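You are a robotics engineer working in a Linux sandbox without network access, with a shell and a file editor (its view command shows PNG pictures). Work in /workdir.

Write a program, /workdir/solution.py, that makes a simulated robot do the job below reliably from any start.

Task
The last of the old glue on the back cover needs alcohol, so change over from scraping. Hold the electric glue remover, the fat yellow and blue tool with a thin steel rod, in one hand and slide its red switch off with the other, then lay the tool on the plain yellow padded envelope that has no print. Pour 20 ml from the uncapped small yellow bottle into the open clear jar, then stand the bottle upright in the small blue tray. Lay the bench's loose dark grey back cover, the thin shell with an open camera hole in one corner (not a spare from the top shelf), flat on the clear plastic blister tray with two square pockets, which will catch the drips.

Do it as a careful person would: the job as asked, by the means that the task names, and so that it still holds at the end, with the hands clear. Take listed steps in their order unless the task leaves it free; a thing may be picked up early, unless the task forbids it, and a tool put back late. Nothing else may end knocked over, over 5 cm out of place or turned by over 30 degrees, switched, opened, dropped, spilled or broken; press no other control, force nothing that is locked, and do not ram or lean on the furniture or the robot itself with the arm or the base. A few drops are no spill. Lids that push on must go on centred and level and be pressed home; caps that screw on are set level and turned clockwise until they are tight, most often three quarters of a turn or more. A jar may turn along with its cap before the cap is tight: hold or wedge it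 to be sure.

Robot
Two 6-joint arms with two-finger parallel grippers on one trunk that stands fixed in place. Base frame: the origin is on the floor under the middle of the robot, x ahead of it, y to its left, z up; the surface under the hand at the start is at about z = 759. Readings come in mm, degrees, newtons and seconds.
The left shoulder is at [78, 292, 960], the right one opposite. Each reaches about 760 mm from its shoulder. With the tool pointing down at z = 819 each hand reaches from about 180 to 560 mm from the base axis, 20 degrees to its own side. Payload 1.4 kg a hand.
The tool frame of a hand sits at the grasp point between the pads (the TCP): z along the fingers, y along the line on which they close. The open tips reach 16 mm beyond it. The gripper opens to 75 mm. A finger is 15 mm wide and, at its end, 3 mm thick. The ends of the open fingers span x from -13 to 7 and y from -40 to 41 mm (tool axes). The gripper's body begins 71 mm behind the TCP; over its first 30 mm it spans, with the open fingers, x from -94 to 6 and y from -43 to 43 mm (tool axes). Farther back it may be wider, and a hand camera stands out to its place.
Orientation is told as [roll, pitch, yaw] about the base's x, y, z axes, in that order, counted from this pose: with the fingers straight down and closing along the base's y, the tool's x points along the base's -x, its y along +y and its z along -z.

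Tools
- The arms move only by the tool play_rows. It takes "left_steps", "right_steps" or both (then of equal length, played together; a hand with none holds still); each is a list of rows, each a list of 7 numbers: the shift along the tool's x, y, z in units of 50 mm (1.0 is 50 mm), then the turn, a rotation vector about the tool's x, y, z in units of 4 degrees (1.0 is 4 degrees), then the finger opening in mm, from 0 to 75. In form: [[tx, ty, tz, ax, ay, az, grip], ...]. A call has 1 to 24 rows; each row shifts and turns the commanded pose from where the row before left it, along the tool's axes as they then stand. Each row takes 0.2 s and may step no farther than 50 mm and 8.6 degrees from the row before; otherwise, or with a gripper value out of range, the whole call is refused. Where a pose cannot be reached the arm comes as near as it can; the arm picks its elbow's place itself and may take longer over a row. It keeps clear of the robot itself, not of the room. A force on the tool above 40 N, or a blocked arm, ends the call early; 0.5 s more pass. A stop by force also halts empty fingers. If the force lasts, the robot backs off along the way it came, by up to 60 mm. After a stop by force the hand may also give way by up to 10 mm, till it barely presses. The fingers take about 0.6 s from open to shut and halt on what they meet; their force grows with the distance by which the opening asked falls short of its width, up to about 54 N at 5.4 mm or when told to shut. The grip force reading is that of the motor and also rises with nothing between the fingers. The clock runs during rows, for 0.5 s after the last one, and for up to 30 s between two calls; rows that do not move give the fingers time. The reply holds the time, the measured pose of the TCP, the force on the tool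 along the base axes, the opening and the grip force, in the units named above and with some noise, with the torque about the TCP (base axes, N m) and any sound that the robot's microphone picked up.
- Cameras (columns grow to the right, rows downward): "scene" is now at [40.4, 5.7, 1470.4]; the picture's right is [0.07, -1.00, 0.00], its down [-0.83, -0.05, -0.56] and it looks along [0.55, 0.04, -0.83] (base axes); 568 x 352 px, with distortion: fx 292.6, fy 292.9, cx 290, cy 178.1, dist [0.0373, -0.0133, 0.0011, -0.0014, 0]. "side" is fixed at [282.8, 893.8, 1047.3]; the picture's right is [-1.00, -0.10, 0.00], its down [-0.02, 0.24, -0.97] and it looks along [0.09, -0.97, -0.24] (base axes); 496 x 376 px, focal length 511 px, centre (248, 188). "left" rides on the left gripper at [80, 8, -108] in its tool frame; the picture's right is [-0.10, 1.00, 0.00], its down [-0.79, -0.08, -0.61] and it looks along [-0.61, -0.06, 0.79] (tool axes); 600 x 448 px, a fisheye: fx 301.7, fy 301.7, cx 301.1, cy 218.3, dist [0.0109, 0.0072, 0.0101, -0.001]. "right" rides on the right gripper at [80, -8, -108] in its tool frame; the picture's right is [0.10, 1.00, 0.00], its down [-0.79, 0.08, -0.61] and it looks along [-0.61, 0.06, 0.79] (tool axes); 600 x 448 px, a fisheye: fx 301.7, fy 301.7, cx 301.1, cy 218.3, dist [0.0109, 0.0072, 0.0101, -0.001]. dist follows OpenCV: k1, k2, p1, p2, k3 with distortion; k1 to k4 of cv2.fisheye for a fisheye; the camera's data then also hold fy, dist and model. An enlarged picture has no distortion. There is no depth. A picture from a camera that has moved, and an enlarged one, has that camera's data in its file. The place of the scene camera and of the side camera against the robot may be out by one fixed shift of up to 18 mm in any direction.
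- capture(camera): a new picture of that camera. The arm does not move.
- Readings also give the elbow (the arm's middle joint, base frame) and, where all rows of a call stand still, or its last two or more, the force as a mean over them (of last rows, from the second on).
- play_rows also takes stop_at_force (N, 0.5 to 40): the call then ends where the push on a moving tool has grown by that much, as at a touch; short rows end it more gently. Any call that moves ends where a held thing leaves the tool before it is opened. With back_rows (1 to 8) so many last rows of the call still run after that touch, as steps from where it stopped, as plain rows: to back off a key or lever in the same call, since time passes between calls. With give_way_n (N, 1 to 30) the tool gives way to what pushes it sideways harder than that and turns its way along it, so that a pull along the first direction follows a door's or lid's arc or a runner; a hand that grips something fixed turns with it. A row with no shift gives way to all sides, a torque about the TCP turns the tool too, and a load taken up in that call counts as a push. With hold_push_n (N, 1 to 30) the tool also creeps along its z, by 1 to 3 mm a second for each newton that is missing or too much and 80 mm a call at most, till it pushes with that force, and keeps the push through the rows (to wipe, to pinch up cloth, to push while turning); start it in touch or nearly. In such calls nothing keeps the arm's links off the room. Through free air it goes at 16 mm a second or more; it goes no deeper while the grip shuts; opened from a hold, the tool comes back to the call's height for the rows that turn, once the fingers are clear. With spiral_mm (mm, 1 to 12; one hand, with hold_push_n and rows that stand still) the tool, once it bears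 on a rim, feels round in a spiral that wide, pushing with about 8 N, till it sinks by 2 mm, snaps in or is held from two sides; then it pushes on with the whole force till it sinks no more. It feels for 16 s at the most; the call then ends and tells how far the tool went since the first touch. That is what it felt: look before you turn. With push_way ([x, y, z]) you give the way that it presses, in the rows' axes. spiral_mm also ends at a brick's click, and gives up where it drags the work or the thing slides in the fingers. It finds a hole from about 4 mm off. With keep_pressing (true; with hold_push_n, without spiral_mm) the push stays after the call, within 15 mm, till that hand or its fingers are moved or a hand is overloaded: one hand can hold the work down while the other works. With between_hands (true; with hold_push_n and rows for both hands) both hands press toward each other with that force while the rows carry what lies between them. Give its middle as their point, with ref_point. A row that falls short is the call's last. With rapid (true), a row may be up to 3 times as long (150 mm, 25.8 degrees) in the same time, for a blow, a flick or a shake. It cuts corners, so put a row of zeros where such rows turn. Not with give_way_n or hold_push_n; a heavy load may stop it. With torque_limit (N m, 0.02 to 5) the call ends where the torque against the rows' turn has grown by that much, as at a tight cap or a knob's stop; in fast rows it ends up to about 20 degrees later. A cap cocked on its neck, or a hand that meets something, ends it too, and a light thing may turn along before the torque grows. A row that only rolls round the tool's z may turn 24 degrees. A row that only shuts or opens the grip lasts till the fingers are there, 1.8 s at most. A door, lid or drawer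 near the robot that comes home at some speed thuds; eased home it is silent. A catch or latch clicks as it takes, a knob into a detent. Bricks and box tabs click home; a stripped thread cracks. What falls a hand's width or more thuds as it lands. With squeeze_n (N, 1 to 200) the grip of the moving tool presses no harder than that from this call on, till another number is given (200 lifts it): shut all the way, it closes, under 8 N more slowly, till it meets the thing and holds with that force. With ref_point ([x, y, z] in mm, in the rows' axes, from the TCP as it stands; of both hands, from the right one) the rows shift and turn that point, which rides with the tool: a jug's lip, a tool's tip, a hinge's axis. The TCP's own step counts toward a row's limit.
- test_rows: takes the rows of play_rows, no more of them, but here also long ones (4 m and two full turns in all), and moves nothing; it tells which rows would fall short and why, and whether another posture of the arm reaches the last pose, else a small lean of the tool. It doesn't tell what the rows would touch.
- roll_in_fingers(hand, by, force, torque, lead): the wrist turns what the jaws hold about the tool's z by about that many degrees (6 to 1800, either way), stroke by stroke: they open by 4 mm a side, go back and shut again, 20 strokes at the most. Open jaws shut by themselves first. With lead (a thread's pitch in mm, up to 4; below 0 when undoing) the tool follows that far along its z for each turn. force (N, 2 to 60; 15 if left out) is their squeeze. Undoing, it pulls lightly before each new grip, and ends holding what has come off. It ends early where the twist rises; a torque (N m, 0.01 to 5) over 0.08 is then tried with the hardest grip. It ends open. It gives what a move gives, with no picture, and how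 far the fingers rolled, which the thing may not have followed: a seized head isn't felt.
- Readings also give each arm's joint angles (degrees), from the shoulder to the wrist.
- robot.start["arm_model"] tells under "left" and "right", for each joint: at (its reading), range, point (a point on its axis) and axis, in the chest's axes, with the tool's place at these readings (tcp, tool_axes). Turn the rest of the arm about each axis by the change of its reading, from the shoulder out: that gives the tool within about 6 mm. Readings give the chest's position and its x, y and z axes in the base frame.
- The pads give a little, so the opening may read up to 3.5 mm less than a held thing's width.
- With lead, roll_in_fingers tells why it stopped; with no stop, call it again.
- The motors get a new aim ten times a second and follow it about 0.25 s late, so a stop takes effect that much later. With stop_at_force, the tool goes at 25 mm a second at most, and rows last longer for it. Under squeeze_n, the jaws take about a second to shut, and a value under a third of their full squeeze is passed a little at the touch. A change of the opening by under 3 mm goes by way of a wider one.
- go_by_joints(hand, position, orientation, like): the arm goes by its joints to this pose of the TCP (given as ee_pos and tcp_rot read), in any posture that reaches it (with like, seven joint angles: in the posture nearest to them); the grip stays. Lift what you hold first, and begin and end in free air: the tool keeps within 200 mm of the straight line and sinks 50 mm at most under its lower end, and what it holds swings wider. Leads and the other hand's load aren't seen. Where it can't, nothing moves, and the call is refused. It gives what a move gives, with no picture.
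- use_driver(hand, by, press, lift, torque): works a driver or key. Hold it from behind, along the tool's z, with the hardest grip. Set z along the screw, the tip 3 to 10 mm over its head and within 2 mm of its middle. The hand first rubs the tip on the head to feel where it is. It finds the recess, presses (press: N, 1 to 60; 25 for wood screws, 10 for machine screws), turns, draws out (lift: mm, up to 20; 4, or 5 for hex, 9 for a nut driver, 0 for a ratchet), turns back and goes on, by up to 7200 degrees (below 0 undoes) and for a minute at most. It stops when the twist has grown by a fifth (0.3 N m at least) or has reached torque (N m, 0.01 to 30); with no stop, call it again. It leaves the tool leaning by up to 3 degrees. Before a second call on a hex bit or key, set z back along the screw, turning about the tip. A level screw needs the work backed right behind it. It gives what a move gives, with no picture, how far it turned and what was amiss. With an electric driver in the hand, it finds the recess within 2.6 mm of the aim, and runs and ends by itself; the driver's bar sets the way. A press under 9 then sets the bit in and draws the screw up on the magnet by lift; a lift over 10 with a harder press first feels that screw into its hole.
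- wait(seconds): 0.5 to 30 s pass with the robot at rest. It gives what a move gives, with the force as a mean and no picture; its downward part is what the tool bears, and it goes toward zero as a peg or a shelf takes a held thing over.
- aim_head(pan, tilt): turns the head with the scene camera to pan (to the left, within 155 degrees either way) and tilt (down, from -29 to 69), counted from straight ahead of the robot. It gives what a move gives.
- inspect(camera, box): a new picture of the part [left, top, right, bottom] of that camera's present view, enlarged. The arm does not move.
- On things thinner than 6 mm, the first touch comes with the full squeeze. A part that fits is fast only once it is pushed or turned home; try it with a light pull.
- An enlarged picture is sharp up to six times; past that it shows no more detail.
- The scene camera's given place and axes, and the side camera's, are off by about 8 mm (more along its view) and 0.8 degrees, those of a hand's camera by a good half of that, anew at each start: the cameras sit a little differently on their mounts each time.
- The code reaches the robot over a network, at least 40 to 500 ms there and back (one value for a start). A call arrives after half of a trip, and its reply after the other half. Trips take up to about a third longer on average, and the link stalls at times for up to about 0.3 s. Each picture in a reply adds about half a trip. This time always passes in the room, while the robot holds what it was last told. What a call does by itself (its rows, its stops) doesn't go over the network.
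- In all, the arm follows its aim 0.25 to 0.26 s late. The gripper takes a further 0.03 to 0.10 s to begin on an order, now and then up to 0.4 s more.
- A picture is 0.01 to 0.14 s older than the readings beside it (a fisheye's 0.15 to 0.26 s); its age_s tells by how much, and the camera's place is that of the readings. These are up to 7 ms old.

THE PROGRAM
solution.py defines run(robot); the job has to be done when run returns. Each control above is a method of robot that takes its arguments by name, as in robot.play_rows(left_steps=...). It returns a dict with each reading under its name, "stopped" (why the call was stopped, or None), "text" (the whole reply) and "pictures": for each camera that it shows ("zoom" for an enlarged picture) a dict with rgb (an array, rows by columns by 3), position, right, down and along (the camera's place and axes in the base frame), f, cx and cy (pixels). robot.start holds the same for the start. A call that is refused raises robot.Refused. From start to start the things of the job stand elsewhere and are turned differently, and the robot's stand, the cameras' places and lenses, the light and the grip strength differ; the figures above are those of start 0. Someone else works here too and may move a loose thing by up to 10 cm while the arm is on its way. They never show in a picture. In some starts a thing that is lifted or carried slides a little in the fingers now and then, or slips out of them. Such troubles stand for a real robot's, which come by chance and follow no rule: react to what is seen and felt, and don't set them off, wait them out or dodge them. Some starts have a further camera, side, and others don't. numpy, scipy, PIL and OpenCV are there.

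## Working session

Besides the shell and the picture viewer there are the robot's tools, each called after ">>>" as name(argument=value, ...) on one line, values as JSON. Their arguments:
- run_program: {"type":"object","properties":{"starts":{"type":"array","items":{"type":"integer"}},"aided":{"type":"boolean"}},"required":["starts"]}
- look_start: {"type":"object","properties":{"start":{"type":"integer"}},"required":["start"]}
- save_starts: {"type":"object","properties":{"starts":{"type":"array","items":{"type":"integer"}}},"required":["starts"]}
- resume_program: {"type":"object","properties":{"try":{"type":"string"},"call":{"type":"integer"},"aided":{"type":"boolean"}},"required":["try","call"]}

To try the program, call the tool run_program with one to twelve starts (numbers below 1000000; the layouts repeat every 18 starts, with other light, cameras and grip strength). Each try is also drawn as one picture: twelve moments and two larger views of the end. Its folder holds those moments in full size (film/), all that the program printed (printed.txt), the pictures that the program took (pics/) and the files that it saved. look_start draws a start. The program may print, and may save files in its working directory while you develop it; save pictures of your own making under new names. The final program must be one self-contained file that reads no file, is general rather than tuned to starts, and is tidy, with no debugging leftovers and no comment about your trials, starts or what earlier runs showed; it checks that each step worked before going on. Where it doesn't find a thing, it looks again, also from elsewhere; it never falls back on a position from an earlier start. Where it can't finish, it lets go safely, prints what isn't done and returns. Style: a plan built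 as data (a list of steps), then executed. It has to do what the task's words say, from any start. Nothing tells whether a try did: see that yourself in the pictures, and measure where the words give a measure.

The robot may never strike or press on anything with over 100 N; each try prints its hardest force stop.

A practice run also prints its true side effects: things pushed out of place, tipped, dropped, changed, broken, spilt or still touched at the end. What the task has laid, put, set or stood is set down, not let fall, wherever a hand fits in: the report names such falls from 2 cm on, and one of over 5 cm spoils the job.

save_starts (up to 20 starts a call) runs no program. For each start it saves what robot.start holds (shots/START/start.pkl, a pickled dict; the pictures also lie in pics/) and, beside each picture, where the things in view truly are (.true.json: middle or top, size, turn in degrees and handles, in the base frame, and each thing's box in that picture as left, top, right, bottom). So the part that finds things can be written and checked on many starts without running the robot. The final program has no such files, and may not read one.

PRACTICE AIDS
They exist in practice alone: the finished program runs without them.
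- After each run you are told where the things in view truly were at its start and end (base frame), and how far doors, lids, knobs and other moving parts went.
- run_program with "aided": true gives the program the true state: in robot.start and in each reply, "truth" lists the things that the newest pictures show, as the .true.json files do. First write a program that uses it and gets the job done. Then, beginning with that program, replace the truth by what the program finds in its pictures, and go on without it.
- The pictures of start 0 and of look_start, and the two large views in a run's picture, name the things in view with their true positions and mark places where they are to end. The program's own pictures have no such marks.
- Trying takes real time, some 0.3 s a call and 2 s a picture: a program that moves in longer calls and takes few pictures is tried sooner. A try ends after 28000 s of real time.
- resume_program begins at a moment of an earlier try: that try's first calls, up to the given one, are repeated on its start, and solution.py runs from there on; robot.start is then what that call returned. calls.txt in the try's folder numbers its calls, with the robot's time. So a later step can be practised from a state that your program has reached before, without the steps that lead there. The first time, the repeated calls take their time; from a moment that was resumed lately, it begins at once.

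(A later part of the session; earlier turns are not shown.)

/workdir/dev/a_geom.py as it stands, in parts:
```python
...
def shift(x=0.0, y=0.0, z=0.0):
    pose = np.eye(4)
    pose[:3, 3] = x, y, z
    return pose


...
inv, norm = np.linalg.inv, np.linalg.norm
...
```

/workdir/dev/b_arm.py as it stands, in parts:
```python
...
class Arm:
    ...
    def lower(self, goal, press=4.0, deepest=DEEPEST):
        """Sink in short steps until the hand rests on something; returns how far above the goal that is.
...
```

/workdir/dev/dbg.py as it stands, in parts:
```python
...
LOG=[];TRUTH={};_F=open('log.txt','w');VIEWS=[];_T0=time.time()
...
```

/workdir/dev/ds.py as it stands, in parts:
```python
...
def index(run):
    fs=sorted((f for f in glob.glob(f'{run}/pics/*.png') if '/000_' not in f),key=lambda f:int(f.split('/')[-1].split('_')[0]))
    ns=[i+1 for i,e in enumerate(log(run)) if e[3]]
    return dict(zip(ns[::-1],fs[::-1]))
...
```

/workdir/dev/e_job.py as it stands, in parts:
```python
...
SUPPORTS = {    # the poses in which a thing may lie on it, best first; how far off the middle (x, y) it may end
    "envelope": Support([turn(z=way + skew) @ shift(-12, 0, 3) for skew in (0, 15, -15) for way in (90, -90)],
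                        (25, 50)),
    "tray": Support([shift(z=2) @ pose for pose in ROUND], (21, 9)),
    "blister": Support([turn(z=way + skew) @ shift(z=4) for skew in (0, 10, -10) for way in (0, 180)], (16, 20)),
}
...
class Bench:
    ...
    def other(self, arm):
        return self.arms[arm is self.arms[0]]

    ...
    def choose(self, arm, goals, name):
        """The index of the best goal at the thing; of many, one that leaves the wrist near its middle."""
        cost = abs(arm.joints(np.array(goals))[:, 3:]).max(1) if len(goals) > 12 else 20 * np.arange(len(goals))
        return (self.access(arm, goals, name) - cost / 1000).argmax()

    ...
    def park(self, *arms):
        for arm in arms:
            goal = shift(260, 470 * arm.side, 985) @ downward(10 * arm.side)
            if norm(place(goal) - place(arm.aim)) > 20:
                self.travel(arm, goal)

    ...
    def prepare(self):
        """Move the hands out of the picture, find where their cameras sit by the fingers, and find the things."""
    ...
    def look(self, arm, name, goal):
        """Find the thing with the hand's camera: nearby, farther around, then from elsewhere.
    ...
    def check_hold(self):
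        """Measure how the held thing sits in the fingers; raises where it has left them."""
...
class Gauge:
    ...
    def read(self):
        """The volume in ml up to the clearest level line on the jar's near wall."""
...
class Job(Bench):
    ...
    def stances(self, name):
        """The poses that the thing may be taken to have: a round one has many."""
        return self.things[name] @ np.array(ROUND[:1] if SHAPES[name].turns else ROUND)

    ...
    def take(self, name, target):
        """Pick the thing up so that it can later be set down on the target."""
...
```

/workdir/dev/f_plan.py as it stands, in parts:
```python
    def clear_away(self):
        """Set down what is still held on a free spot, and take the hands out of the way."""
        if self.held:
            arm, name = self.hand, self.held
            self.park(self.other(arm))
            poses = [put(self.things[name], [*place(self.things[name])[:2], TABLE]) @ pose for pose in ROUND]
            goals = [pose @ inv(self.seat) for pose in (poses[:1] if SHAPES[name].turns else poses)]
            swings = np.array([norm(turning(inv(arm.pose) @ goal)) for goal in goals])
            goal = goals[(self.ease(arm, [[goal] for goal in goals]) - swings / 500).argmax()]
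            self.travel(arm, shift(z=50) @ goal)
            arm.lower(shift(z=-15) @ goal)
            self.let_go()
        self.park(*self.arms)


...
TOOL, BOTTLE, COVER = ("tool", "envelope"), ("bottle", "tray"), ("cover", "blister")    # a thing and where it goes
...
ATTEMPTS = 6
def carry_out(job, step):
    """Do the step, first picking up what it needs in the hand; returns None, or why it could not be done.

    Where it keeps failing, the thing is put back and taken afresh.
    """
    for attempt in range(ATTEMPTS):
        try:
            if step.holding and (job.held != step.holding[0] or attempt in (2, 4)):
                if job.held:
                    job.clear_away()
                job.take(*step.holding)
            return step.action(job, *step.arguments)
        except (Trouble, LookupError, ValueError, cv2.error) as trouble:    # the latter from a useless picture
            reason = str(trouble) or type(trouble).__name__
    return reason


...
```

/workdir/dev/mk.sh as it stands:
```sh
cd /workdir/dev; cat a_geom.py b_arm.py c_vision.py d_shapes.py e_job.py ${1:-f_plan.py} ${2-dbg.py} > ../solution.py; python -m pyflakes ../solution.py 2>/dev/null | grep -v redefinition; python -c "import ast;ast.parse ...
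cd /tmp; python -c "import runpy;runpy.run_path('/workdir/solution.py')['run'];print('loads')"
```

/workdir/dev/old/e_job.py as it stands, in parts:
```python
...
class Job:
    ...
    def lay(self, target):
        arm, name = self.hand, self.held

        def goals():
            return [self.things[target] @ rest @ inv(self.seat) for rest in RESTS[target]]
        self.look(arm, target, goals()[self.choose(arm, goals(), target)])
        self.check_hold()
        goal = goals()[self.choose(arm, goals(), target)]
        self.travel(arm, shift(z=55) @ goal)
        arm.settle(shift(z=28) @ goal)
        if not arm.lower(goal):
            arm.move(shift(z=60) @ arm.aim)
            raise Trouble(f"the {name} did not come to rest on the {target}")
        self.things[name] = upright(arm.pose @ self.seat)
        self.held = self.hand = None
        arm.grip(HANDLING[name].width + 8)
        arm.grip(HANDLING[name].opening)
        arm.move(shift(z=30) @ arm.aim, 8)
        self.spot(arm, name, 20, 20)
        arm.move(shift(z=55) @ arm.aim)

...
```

>>> run_program(starts=[42,97,103,111,129,137])

```text
start 42: the program ran to its end; ended at 616 s after 365 calls; force stops 4, the hardest at 48 N; side effects: none; picture: runs/046_start42/film.png
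truly, at the start (base frame, mm): electric glue remover middle [533.0, 229.0, 772.0], turned -38.0 degrees; glue remover switch middle [532.0, 229.0, 787.0], slid to 6.0 (shut 0.0, open 6.0); wide padded envelope middle [271.0, 395.0, 761.0], turned 140.0 degrees; yellow needle bottle middle [411.0, 56.0, 806.0], turned -106.0 degrees; alcohol jar middle [381.0, 168.0, 791.0], turned -165.0 degrees; screw tray middle [276.0, 153.0, 765.0], turned 55.0 degrees; phone back cover middle [264.0, -231.0, 760.0], turned -29.0 degrees; two-pocket blister tray middle [405.0, -169.0, 763.0], turned 166.0 degrees; charging cable middle [535.0, -299.0, 764.0]; clamping rubber band middle [645.0, -245.0, 766.0]; rubber-banded phone middle [645.0, -245.0, 766.0], turned -24.0 degrees; replacement screen middle [608.0, -157.0, 761.0], turned -29.0 degrees; glue tube cap middle [680.0, -380.0, 773.0], turned -90.0 degrees; charging board middle [602.0, -45.0, 761.0], turned -94.0 degrees; needle cap middle [450.0, 500.0, 783.0], turned -90.0 degrees; charging plug middle [546.0, 1.0, 767.0], turned -9.0 degrees
truly, at the end (base frame, mm): electric glue remover middle [543.0, 226.0, 772.0], turned -39.0 degrees; wide padded envelope middle [271.0, 395.0, 761.0], turned 140.0 degrees; yellow needle bottle middle [411.0, 56.0, 806.0], turned -106.0 degrees; alcohol jar middle [381.0, 168.0, 791.0], turned -165.0 degrees; screw tray middle [276.0, 153.0, 765.0], turned 55.0 degrees; phone back cover middle [254.0, -217.0, 760.0], turned -28.0 degrees; two-pocket blister tray middle [405.0, -169.0, 763.0], turned 166.0 degrees; needle cap middle [450.0, 500.0, 783.0], turned -90.0 degrees; jar lid middle [450.0, 600.0, 765.0], turned -90.0 degrees; charging cable middle [535.0,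 -299.0, 764.0]; microfibre cloth middle [598.0, -655.0, 761.0]
truly, parts that move: glue remover switch slides from 0 (shut) to 6 (open) mm: 6 at the start, 6 to 6 on the way, 6 at the end; screwdriver swivel turns from 0 (shut) to 360 (open) degrees: 0 at the start, 0 to 0 on the way, 0 at the end; glue remover rod turns from 0 (shut) to 360 (open) degrees: 280891 at the start, 280891 to 2.9621e+06 on the way, 2.9621e+06 at the end; charging port slides from 0 (shut) to 0 (open) mm: 0 at the start, 0 to 0 on the way, 0 at the end
151 take the cover is not in the hand
15 tool 2/1>1/0 0/2>0/1 2/1>1/5 2/1>0/0 1/1>1/0
15 cover 2/1>0/0 [151 lift: the cover is not in the hand] 4/2>0/0 3/1>0/0 6/1>2/5

start 97: the program ran to its end; ended at 588 s after 394 calls; force stops 1, the hardest at 40 N; side effects: none; picture: runs/046_start97/film.png
truly, at the start (base frame, mm): electric glue remover middle [633.0, 229.0, 772.0], turned -38.0 degrees; wide padded envelope middle [422.0, 407.0, 761.0], turned -51.0 degrees; yellow needle bottle middle [352.0, 24.0, 806.0], turned -68.0 degrees; alcohol jar middle [516.0, 210.0, 791.0], turned -64.0 degrees; screw tray middle [362.0, 143.0, 765.0], turned 140.0 degrees; phone back cover middle [350.0, -132.0, 760.0], turned -75.0 degrees; two-pocket blister tray middle [503.0, -211.0, 761.0], turned -8.0 degrees; charging cable middle [635.0, -301.0, 762.0]; replacement screen middle [708.0, -157.0, 761.0], turned -29.0 degrees; clamping rubber band middle [745.0, -245.0, 766.0]; rubber-banded phone middle [745.0, -245.0, 766.0], turned -24.0 degrees; glue tube cap middle [780.0, -380.0, 773.0], turned -90.0 degrees; charging plug middle [646.0, 1.0, 767.0], turned -9.0 degrees; charging board middle [702.0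, -45.0, 761.0], turned -94.0 degrees; needle cap middle [550.0, 500.0, 783.0], turned -90.0 degrees; SIM card middle [712.0, -20.0, 762.0], turned -82.0 degrees
truly, at the end (base frame, mm): electric glue remover middle [645.0, 224.0, 772.0], turned -37.0 degrees; wide padded envelope middle [422.0, 407.0, 761.0], turned -51.0 degrees; yellow needle bottle middle [352.0, 24.0, 806.0], turned -68.0 degrees; alcohol jar middle [516.0, 210.0, 791.0], turned -64.0 degrees; screw tray middle [362.0, 143.0, 765.0], turned 140.0 degrees; phone back cover middle [346.0, -137.0, 760.0], turned -76.0 degrees; two-pocket blister tray middle [503.0, -211.0, 761.0], turned -8.0 degrees; needle cap middle [550.0, 500.0, 783.0], turned -90.0 degrees; jar lid middle [550.0, 600.0, 765.0], turned -90.0 degrees
truly, parts that move: glue remover switch slides from 0 (shut) to 6 (open) mm: 6 at the start, 6 to 6 on the way, 6 at the end; screwdriver swivel turns from 0 (shut) to 360 (open) degrees: 0 at the start, 0 to 0.1 on the way, 0 at the end; glue remover rod turns from 0 (shut) to 360 (open) degrees: 260078 at the start, 260078 to 2.87637e+06 on the way, 2.87637e+06 at the end; charging port slides from 0 (shut) to 0 (open) mm: -0 at the start, -0 to -0 on the way, -0 at the end
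15 tool 2/2>2/4 1/2>1/1 3/1>0/0 1/1>1/4 1/2>0/0
15 cover 2/1>0/0 3/0>0/0 5/0>0/0 2/1>0/0 5/1>0/0

start 103: the program ran to its end; ended at 601 s after 381 calls; force stops 0; side effects: none; picture: runs/046_start103/film.png
truly, at the start (base frame, mm): electric glue remover middle [583.0, 229.0, 772.0], turned -38.0 degrees; glue remover switch middle [582.0, 229.0, 787.0], slid to 6.0 (shut 0.0, open 6.0); wide padded envelope middle [318.0, 362.0, 761.0], turned 176.0 degrees; yellow needle bottle middle [400.0, -7.0, 806.0], turned 149.0 degrees; alcohol jar middle [477.0, 115.0, 791.0], turned 137.0 degrees; screw tray middle [271.0, 155.0, 765.0], turned -2.0 degrees; phone back cover middle [298.0, -119.0, 760.0], turned 103.0 degrees; two-pocket blister tray middle [470.0, -223.0, 761.0], turned -159.0 degrees; charging cable middle [587.0, -303.0, 763.0]; replacement screen middle [658.0, -157.0, 761.0], turned -29.0 degrees; clamping rubber band middle [695.0, -245.0, 766.0]; rubber-banded phone middle [695.0, -245.0, 766.0], turned -24.0 degrees; glue tube cap middle [730.0, -380.0, 773.0], turned -90.0 degrees; charging board middle [652.0, -45.0, 761.0], turned -94.0 degrees; charging plug middle [596.0, 1.0, 767.0], turned -9.0 degrees; needle cap middle [500.0, 500.0, 783.0], turned -90.0 degrees
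truly, at the end (base frame, mm): electric glue remover middle [578.0, 242.0, 772.0], turned -37.0 degrees; wide padded envelope middle [318.0, 362.0, 761.0], turned 176.0 degrees; yellow needle bottle middle [400.0, -7.0, 806.0], turned 149.0 degrees; alcohol jar middle [477.0, 115.0, 791.0], turned 137.0 degrees; screw tray middle [271.0, 155.0, 765.0], turned -2.0 degrees; phone back cover middle [307.0, -114.0, 760.0], turned 104.0 degrees; two-pocket blister tray middle [470.0, -223.0, 761.0], turned -159.0 degrees; needle cap middle [500.0, 500.0, 783.0], turned -90.0 degrees; jar lid middle [500.0, 600.0, 765.0], turned -90.0 degrees; charging cable middle [587.0, -303.0, 763.0]
truly, parts that move: glue remover switch slides from 0 (shut) to 6 (open) mm: 6 at the start, 6 to 6 on the way, 6 at the end; screwdriver swivel turns from 0 (shut) to 360 (open) degrees: 0 at the start, 0 to 0 on the way, 0 at the end; glue remover rod turns from 0 (shut) to 360 (open) degrees: 269999 at the start, 269999 to 2.93493e+06 on the way, 2.93493e+06 at the end; charging port slides from 0 (shut) to 0 (open) mm: -0 at the start, -0 to -0 on the way, -0 at the end
188 take the tool is not in the hand
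15 tool 2/3>1/5 1/2>1/1 [188 lift: the tool is not in the hand] 1/0>3/2 5/2>1/0
15 cover 6/3>0/1 7/2>1/1 7/4>0/0 4/4>0/0 7/4>1/2

start 111: the program ran to its end; ended at 539 s after 354 calls; force stops 0; side effects: none; picture: runs/046_start111/film.png
truly, at the start (base frame, mm): electric glue remover middle [583.0, 179.0, 772.0], turned -38.0 degrees; glue remover switch middle [582.0, 179.0, 787.0], slid to 6.0 (shut 0.0, open 6.0); wide padded envelope middle [347.0, 313.0, 761.0], turned 78.0 degrees; yellow needle bottle middle [428.0, -133.0, 806.0], turned 128.0 degrees; alcohol jar middle [360.0, 147.0, 791.0], turned 82.0 degrees; screw tray middle [389.0, 3.0, 765.0], turned -169.0 degrees; phone back cover middle [303.0, -103.0, 760.0], turned 72.0 degrees; two-pocket blister tray middle [478.0, -288.0, 761.0], turned -91.0 degrees; charging cable middle [586.0, -347.0, 763.0]; replacement screen middle [658.0, -207.0, 761.0], turned -29.0 degrees; clamping rubber band middle [695.0, -295.0, 766.0]; rubber-banded phone middle [695.0, -295.0, 766.0], turned -24.0 degrees; charging plug middle [596.0, -49.0, 767.0], turned -9.0 degrees; charging board middle [652.0, -95.0, 761.0], turned -94.0 degrees; glue tube cap middle [730.0, -430.0, 773.0], turned -90.0 degrees; needle cap middle [500.0, 450.0, 783.0], turned -90.0 degrees
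truly, at the end (base frame, mm): electric glue remover middle [586.0, 177.0, 772.0], turned -34.0 degrees; wide padded envelope middle [347.0, 313.0, 761.0], turned 78.0 degrees; yellow needle bottle middle [428.0, -133.0, 806.0], turned 128.0 degrees; alcohol jar middle [360.0, 147.0, 791.0], turned 82.0 degrees; screw tray middle [389.0, 3.0, 765.0], turned -169.0 degrees; phone back cover middle [293.0, -107.0, 760.0], turned 73.0 degrees; two-pocket blister tray middle [478.0, -288.0, 761.0], turned -91.0 degrees; needle cap middle [500.0, 450.0, 783.0], turned -90.0 degrees; jar lid middle [500.0, 550.0, 765.0], turned -90.0 degrees; charging cable middle [586.0, -347.0, 763.0]
truly, parts that move: glue remover switch slides from 0 (shut) to 6 (open) mm: 6 at the start, 6 to 6 on the way, 6 at the end; screwdriver swivel turns from 0 (shut) to 360 (open) degrees: 0 at the start, -0.1 to 0.2 on the way, 0.1 at the end; glue remover rod turns from 0 (shut) to 360 (open) degrees: 263852 at the start, 263852 to 2.6524e+06 on the way, 2.6524e+06 at the end; separator mains switch slides from 0 (shut) to 8 (open) mm: 8 at the start, 8 to 8 on the way, 8 at the end; vacuum switch slides from 0 (shut) to 8 (open) mm: -0 at the start, -0 to -0 on the way, -0 at the end
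149 take the cover is not in the hand
315 take the tool is not in the hand
15 tool 3/2>1/0 1/2>0/0 3/3>3/0 1/1>0/0 [315 lift: the tool is not in the hand]
15 cover 5/4>0/0 [149 lift: the cover is not in the hand] 4/4>0/0 6/2>0/1 4/4>0/1

start 129: the program ran to its end; ended at 679 s after 349 calls; force stops 0; side effects: none; picture: runs/046_start129/film.png
truly, at the start (base frame, mm): electric glue remover middle [583.0, 179.0, 772.0], turned -38.0 degrees; glue remover switch middle [582.0, 179.0, 787.0], slid to 6.0 (shut 0.0, open 6.0); wide padded envelope middle [347.0, 313.0, 761.0], turned 78.0 degrees; yellow needle bottle middle [428.0, -133.0, 806.0], turned 128.0 degrees; alcohol jar middle [360.0, 147.0, 791.0], turned 82.0 degrees; screw tray middle [389.0, 3.0, 765.0], turned -169.0 degrees; phone back cover middle [303.0, -103.0, 760.0], turned 72.0 degrees; two-pocket blister tray middle [478.0, -288.0, 761.0], turned -91.0 degrees; charging cable middle [586.0, -347.0, 763.0]; replacement screen middle [658.0, -207.0, 761.0], turned -29.0 degrees; clamping rubber band middle [695.0, -295.0, 766.0]; rubber-banded phone middle [695.0, -295.0, 766.0], turned -24.0 degrees; charging plug middle [596.0, -49.0, 767.0], turned -9.0 degrees; charging board middle [652.0, -95.0, 761.0], turned -94.0 degrees; glue tube cap middle [730.0, -430.0, 773.0], turned -90.0 degrees; glue tube middle [740.0, -167.0, 772.0], turned -66.0 degrees
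truly, at the end (base frame, mm): electric glue remover middle [569.0, 178.0, 772.0], turned -44.0 degrees; glue remover switch middle [568.0, 178.0, 787.0], slid to 6.0 (shut 0.0, open 6.0); wide padded envelope middle [347.0, 313.0, 761.0], turned 78.0 degrees; yellow needle bottle middle [428.0, -133.0, 806.0], turned 128.0 degrees; alcohol jar middle [360.0, 147.0, 791.0], turned 82.0 degrees; screw tray middle [389.0, 3.0, 765.0], turned -169.0 degrees; phone back cover middle [310.0, -107.0, 760.0], turned 72.0 degrees; two-pocket blister tray middle [478.0, -288.0, 761.0], turned -91.0 degrees; needle cap middle [500.0, 450.0, 783.0], turned -90.0 degrees; jar lid middle [500.0, 550.0, 765.0], turned -90.0 degrees; charging cable middle [586.0, -347.0, 763.0]
truly, parts that move: glue remover switch slides from 0 (shut) to 6 (open) mm: 6 at the start, 6 to 6 on the way, 6 at the end; screwdriver swivel turns from 0 (shut) to 360 (open) degrees: 0 at the start, 0 to 0 on the way, 0 at the end; glue remover rod turns from 0 (shut) to 360 (open) degrees: 291513 at the start, 291513 to 3.67876e+06 on the way, 3.67876e+06 at the end; separator mains switch slides from 0 (shut) to 8 (open) mm: 8 at the start, 8 to 8 on the way, 8 at the end
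174 take the tool is not in the hand
15 tool 3/4>3/2 1/2>0/1 [174 lift: the tool is not in the hand] 2/1>1/0 1/2>0/1
15 cover 3/2>1/2 5/8>0/1 3/4>1/1 3/4>2/5 2/1>1/1

start 137: the program ran to its end; ended at 611 s after 386 calls; force stops 2, the hardest at 45 N; side effects: none; picture: runs/046_start137/film.png
truly, at the start (base frame, mm): electric glue remover middle [533.0, 179.0, 772.0], turned -38.0 degrees; glue remover switch middle [532.0, 179.0, 787.0], slid to 6.0 (shut 0.0, open 6.0); wide padded envelope middle [317.0, 347.0, 761.0], turned -63.0 degrees; yellow needle bottle middle [362.0, 11.0, 806.0], turned -30.0 degrees; alcohol jar middle [326.0, 113.0, 791.0], turned 67.0 degrees; screw tray middle [263.0, -18.0, 765.0], turned 91.0 degrees; phone back cover middle [230.0, -274.0, 760.0], turned 7.0 degrees; two-pocket blister tray middle [403.0, -266.0, 761.0], turned -8.0 degrees; charging cable middle [535.0, -351.0, 762.0]; replacement screen middle [608.0, -207.0, 761.0], turned -29.0 degrees; clamping rubber band middle [645.0, -295.0, 766.0]; rubber-banded phone middle [645.0, -295.0, 766.0], turned -24.0 degrees; charging plug middle [546.0, -49.0, 767.0], turned -9.0 degrees; glue tube cap middle [680.0, -430.0, 773.0], turned -90.0 degrees; glue tube middle [690.0, -167.0, 772.0], turned -66.0 degrees; SIM tray middle [641.0, -66.0, 763.0], turned -103.0 degrees
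truly, at the end (base frame, mm): electric glue remover middle [541.0, 182.0, 772.0], turned -37.0 degrees; wide padded envelope middle [317.0, 347.0, 761.0], turned -63.0 degrees; yellow needle bottle middle [362.0, 11.0, 806.0], turned -30.0 degrees; alcohol jar middle [326.0, 113.0, 791.0], turned 67.0 degrees; screw tray middle [263.0, -18.0, 765.0], turned 91.0 degrees; phone back cover middle [231.0, -270.0, 760.0], turned 4.0 degrees; two-pocket blister tray middle [403.0, -266.0, 761.0], turned -8.0 degrees; needle cap middle [450.0, 450.0, 783.0], turned -90.0 degrees; jar lid middle [450.0, 550.0, 765.0], turned -90.0 degrees; charging cable middle [535.0, -351.0, 762.0]; solder reel middle [622.0, 600.0, 771.0], turned -90.0 degrees
truly, parts that move: glue remover switch slides from 0 (shut) to 6 (open) mm: 6 at the start, 6 to 6 on the way, 6 at the end; screwdriver swivel turns from 0 (shut) to 360 (open) degrees: 0 at the start, 0 to 0 on the way, 0 at the end; glue remover rod turns from 0 (shut) to 360 (open) degrees: 259107 at the start, 259107 to 2.93714e+06 on the way, 2.93714e+06 at the end
15 tool 3/1>3/0 3/1>0/0 1/1>1/0 2/0>0/1 1/1>0/1
15 cover 5/3>1/1 4/5>1/1 1/1>1/4 4/1>2/4 4/6>0/1
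```

```bash
cd /workdir/dev; cp f_plan.py f_plan_v23.py; python - <<'E'
s=open('f_plan.py').read()
old=s[s.index('        """Set down what is still held'):s.index('            swings =')]
s=s.replace(old,'''        """Put what is still held back where it was taken from, and take the hands out of the way."""
        if self.held:
            arm = self.hand
            self.park(self.other(arm))
            goals = self.stances(self.held) @ inv(self.seat)
''')
s=s.replace("arm.lower(shift(z=-15) @ goal)","arm.lower(goal)")
s=s.replace('''returns None, or why it could not be done.''','''returns None, or what went wrong.''')
s=s.replace('''    for attempt in range(ATTEMPTS):
''','''    reasons = []
    for attempt in range(ATTEMPTS):
''')
s=s.replace('''            reason = str(trouble) or type(trouble).__name__
    return reason
''','''            reasons.append(str(trouble) or type(trouble).__name__)
    return "; ".join(dict.fromkeys(reasons))
''')
open('f_plan.py','w').write(s)
E
diff f_plan_v23.py f_plan.py
cat > x_back.py <<'E'


def run(robot):
    job = Job(robot)
    job.prepare()
    for name, target in [TOOL, BOTTLE, COVER] * 3:
        try:
            job.take(name, target)
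            arm = job.hand
            goals = [job.things[target] @ rest @ inv(job.seat) for rest in SUPPORTS[target].rests]
            job.look(arm, target, goals[job.choose(arm, goals, target)])
            job.check_hold()
            job.clear_away()
        except Trouble as t:
            print(len(LOG), name, t)
            job.clear_away()
E
cat f_plan.py x_back.py > /tmp/x.py; sh mk.sh /tmp/x.py dbg.py
```

```text
3c3
<         """Set down what is still held on a free spot, and take the hands out of the way."""
---
>         """Put what is still held back where it was taken from, and take the hands out of the way."""
5c5
<             arm, name = self.hand, self.held
---
>             arm = self.hand
7,8c7
<             poses = [put(self.things[name], [*place(self.things[name])[:2], TABLE]) @ pose for pose in ROUND]
<             goals = [pose @ inv(self.seat) for pose in (poses[:1] if SHAPES[name].turns else poses)]
---
>             goals = self.stances(self.held) @ inv(self.seat)
12c11
<             arm.lower(shift(z=-15) @ goal)
---
>             arm.lower(goal)
34c33
<     """Do the step, first picking up what it needs in the hand; returns None, or why it could not be done.
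---
>     """Do the step, first picking up what it needs in the hand; returns None, or what went wrong.
37a37
>     reasons = []
46,47c46,47
<             reason = str(trouble) or type(trouble).__name__
<     return reason
---
>             reasons.append(str(trouble) or type(trouble).__name__)
>     return "; ".join(dict.fromkeys(reasons))
loads
```

>>> run_program(starts=[42,97,137])

```text
start 42: the program ran to its end; ended at 579 s after 354 calls; force stops 0; side effects: none; picture: runs/047_start42/film.png
truly, at the start (base frame, mm): electric glue remover middle [533.0, 229.0, 772.0], turned -38.0 degrees; glue remover switch middle [532.0, 229.0, 787.0], slid to 6.0 (shut 0.0, open 6.0); wide padded envelope middle [271.0, 395.0, 761.0], turned 140.0 degrees; yellow needle bottle middle [411.0, 56.0, 806.0], turned -106.0 degrees; alcohol jar middle [381.0, 168.0, 791.0], turned -165.0 degrees; screw tray middle [276.0, 153.0, 765.0], turned 55.0 degrees; phone back cover middle [264.0, -231.0, 760.0], turned -29.0 degrees; two-pocket blister tray middle [405.0, -169.0, 763.0], turned 166.0 degrees; charging cable middle [535.0, -299.0, 764.0]; clamping rubber band middle [645.0, -245.0, 766.0]; rubber-banded phone middle [645.0, -245.0, 766.0], turned -24.0 degrees; replacement screen middle [608.0, -157.0, 761.0], turned -29.0 degrees; glue tube cap middle [680.0, -380.0, 773.0], turned -90.0 degrees; charging board middle [602.0, -45.0, 761.0], turned -94.0 degrees; needle cap middle [450.0, 500.0, 783.0], turned -90.0 degrees; charging plug middle [546.0, 1.0, 767.0], turned -9.0 degrees
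truly, at the end (base frame, mm): electric glue remover middle [527.0, 229.0, 772.0], turned -37.0 degrees; wide padded envelope middle [271.0, 395.0, 761.0], turned 140.0 degrees; yellow needle bottle middle [419.0, 59.0, 806.0], turned -76.0 degrees; alcohol jar middle [381.0, 168.0, 791.0], turned -165.0 degrees; screw tray middle [276.0, 153.0, 765.0], turned 55.0 degrees; phone back cover middle [267.0, -149.0, 760.0], turned -29.0 degrees; two-pocket blister tray middle [405.0, -169.0, 763.0], turned 166.0 degrees; needle cap middle [450.0, 500.0, 783.0], turned -90.0 degrees; jar lid middle [450.0, 600.0, 765.0], turned -90.0 degrees; charging cable middle [535.0, -299.0, 764.0]; microfibre cloth middle [598.0, -655.0, 761.0]
truly, parts that move: glue remover switch slides from 0 (shut) to 6 (open) mm: 6 at the start, 6 to 6 on the way, 6 at the end; screwdriver swivel turns from 0 (shut) to 360 (open) degrees: 0 at the start, 0 to 0 on the way, 0 at the end; glue remover rod turns from 0 (shut) to 360 (open) degrees: 258730 at the start, 258730 to 2.71213e+06 on the way, 2.71213e+06 at the end; charging port slides from 0 (shut) to 0 (open) mm: 0 at the start, 0 to 0 on the way, 0 at the end
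114 take the cover is not in the hand
114 cover the cover is not in the hand
215 take the cover is no longer where it was seen
215 cover the cover is no longer where it was seen

start 97: the program ran to its end; ended at 553 s after 391 calls; force stops 0; side effects: none; picture: runs/047_start97/film.png
truly, at the start (base frame, mm): electric glue remover middle [633.0, 229.0, 772.0], turned -38.0 degrees; wide padded envelope middle [422.0, 407.0, 761.0], turned -51.0 degrees; yellow needle bottle middle [352.0, 24.0, 806.0], turned -68.0 degrees; alcohol jar middle [516.0, 210.0, 791.0], turned -64.0 degrees; screw tray middle [362.0, 143.0, 765.0], turned 140.0 degrees; phone back cover middle [350.0, -132.0, 760.0], turned -75.0 degrees; two-pocket blister tray middle [503.0, -211.0, 761.0], turned -8.0 degrees; charging cable middle [635.0, -301.0, 762.0]; replacement screen middle [708.0, -157.0, 761.0], turned -29.0 degrees; clamping rubber band middle [745.0, -245.0, 766.0]; rubber-banded phone middle [745.0, -245.0, 766.0], turned -24.0 degrees; glue tube cap middle [780.0, -380.0, 773.0], turned -90.0 degrees; charging plug middle [646.0, 1.0, 767.0], turned -9.0 degrees; charging board middle [702.0, -45.0, 761.0], turned -94.0 degrees; needle cap middle [550.0, 500.0, 783.0], turned -90.0 degrees; SIM card middle [712.0, -20.0, 762.0], turned -82.0 degrees
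truly, at the end (base frame, mm): electric glue remover middle [636.0, 226.0, 772.0], turned -38.0 degrees; wide padded envelope middle [422.0, 407.0, 761.0], turned -51.0 degrees; yellow needle bottle middle [356.0, 33.0, 806.0], turned -16.0 degrees; alcohol jar middle [516.0, 210.0, 791.0], turned -64.0 degrees; screw tray middle [362.0, 143.0, 765.0], turned 140.0 degrees; phone back cover middle [344.0, -134.0, 760.0], turned -75.0 degrees; two-pocket blister tray middle [503.0, -211.0, 761.0], turned -8.0 degrees; needle cap middle [550.0, 500.0, 783.0], turned -90.0 degrees; jar lid middle [550.0, 600.0, 765.0], turned -90.0 degrees
truly, parts that move: glue remover switch slides from 0 (shut) to 6 (open) mm: 6 at the start, 6 to 6 on the way, 6 at the end; screwdriver swivel turns from 0 (shut) to 360 (open) degrees: 0 at the start, 0 to 0 on the way, 0 at the end; glue remover rod turns from 0 (shut) to 360 (open) degrees: 231824 at the start, 231824 to 2.66098e+06 on the way, 2.66098e+06 at the end; charging port slides from 0 (shut) to 0 (open) mm: -0 at the start, -0 to -0 on the way, -0 at the end

start 137: the program ran to its end; ended at 559 s after 381 calls; force stops 0; side effects: none; picture: runs/047_start137/film.png
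truly, at the start (base frame, mm): electric glue remover middle [533.0, 179.0, 772.0], turned -38.0 degrees; glue remover switch middle [532.0, 179.0, 787.0], slid to 6.0 (shut 0.0, open 6.0); wide padded envelope middle [317.0, 347.0, 761.0], turned -63.0 degrees; yellow needle bottle middle [362.0, 11.0, 806.0], turned -30.0 degrees; alcohol jar middle [326.0, 113.0, 791.0], turned 67.0 degrees; screw tray middle [263.0, -18.0, 765.0], turned 91.0 degrees; phone back cover middle [230.0, -274.0, 760.0], turned 7.0 degrees; two-pocket blister tray middle [403.0, -266.0, 761.0], turned -8.0 degrees; charging cable middle [535.0, -351.0, 762.0]; replacement screen middle [608.0, -207.0, 761.0], turned -29.0 degrees; clamping rubber band middle [645.0, -295.0, 766.0]; rubber-banded phone middle [645.0, -295.0, 766.0], turned -24.0 degrees; charging plug middle [546.0, -49.0, 767.0], turned -9.0 degrees; glue tube cap middle [680.0, -430.0, 773.0], turned -90.0 degrees; glue tube middle [690.0, -167.0, 772.0], turned -66.0 degrees; SIM tray middle [641.0, -66.0, 763.0], turned -103.0 degrees
truly, at the end (base frame, mm): electric glue remover middle [539.0, 182.0, 772.0], turned -37.0 degrees; wide padded envelope middle [317.0, 347.0, 761.0], turned -63.0 degrees; yellow needle bottle middle [353.0, 23.0, 806.0], turned -45.0 degrees; alcohol jar middle [326.0, 113.0, 791.0], turned 67.0 degrees; screw tray middle [263.0, -18.0, 765.0], turned 91.0 degrees; phone back cover middle [229.0, -274.0, 760.0], turned 6.0 degrees; two-pocket blister tray middle [403.0, -266.0, 761.0], turned -8.0 degrees; needle cap middle [450.0, 450.0, 783.0], turned -90.0 degrees; jar lid middle [450.0, 550.0, 765.0], turned -90.0 degrees; charging cable middle [535.0, -351.0, 762.0];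 solder reel middle [622.0, 600.0, 771.0], turned -90.0 degrees
truly, parts that move: glue remover switch slides from 0 (shut) to 6 (open) mm: 6 at the start, 6 to 6 on the way, 6 at the end; screwdriver swivel turns from 0 (shut) to 360 (open) degrees: 0 at the start, 0 to 0 on the way, 0 at the end; glue remover rod turns from 0 (shut) to 360 (open) degrees: 229883 at the start, 229883 to 2.65916e+06 on the way, 2.65916e+06 at the end
```

```bash
cd /workdir/dev; sh mk.sh f_plan.py ""; cp ../solution.py final_v24.py; cd ..; wc -l solution.py; awk 'length>120' solution.py | wc -l; grep -nE "open\(|pickle|truth|imwrite|LOG|trial" solution.py; diff dev/final_v23.py solution.py | grep -c '^[<>]'
```

```text
loads
1339 solution.py
0
22
```

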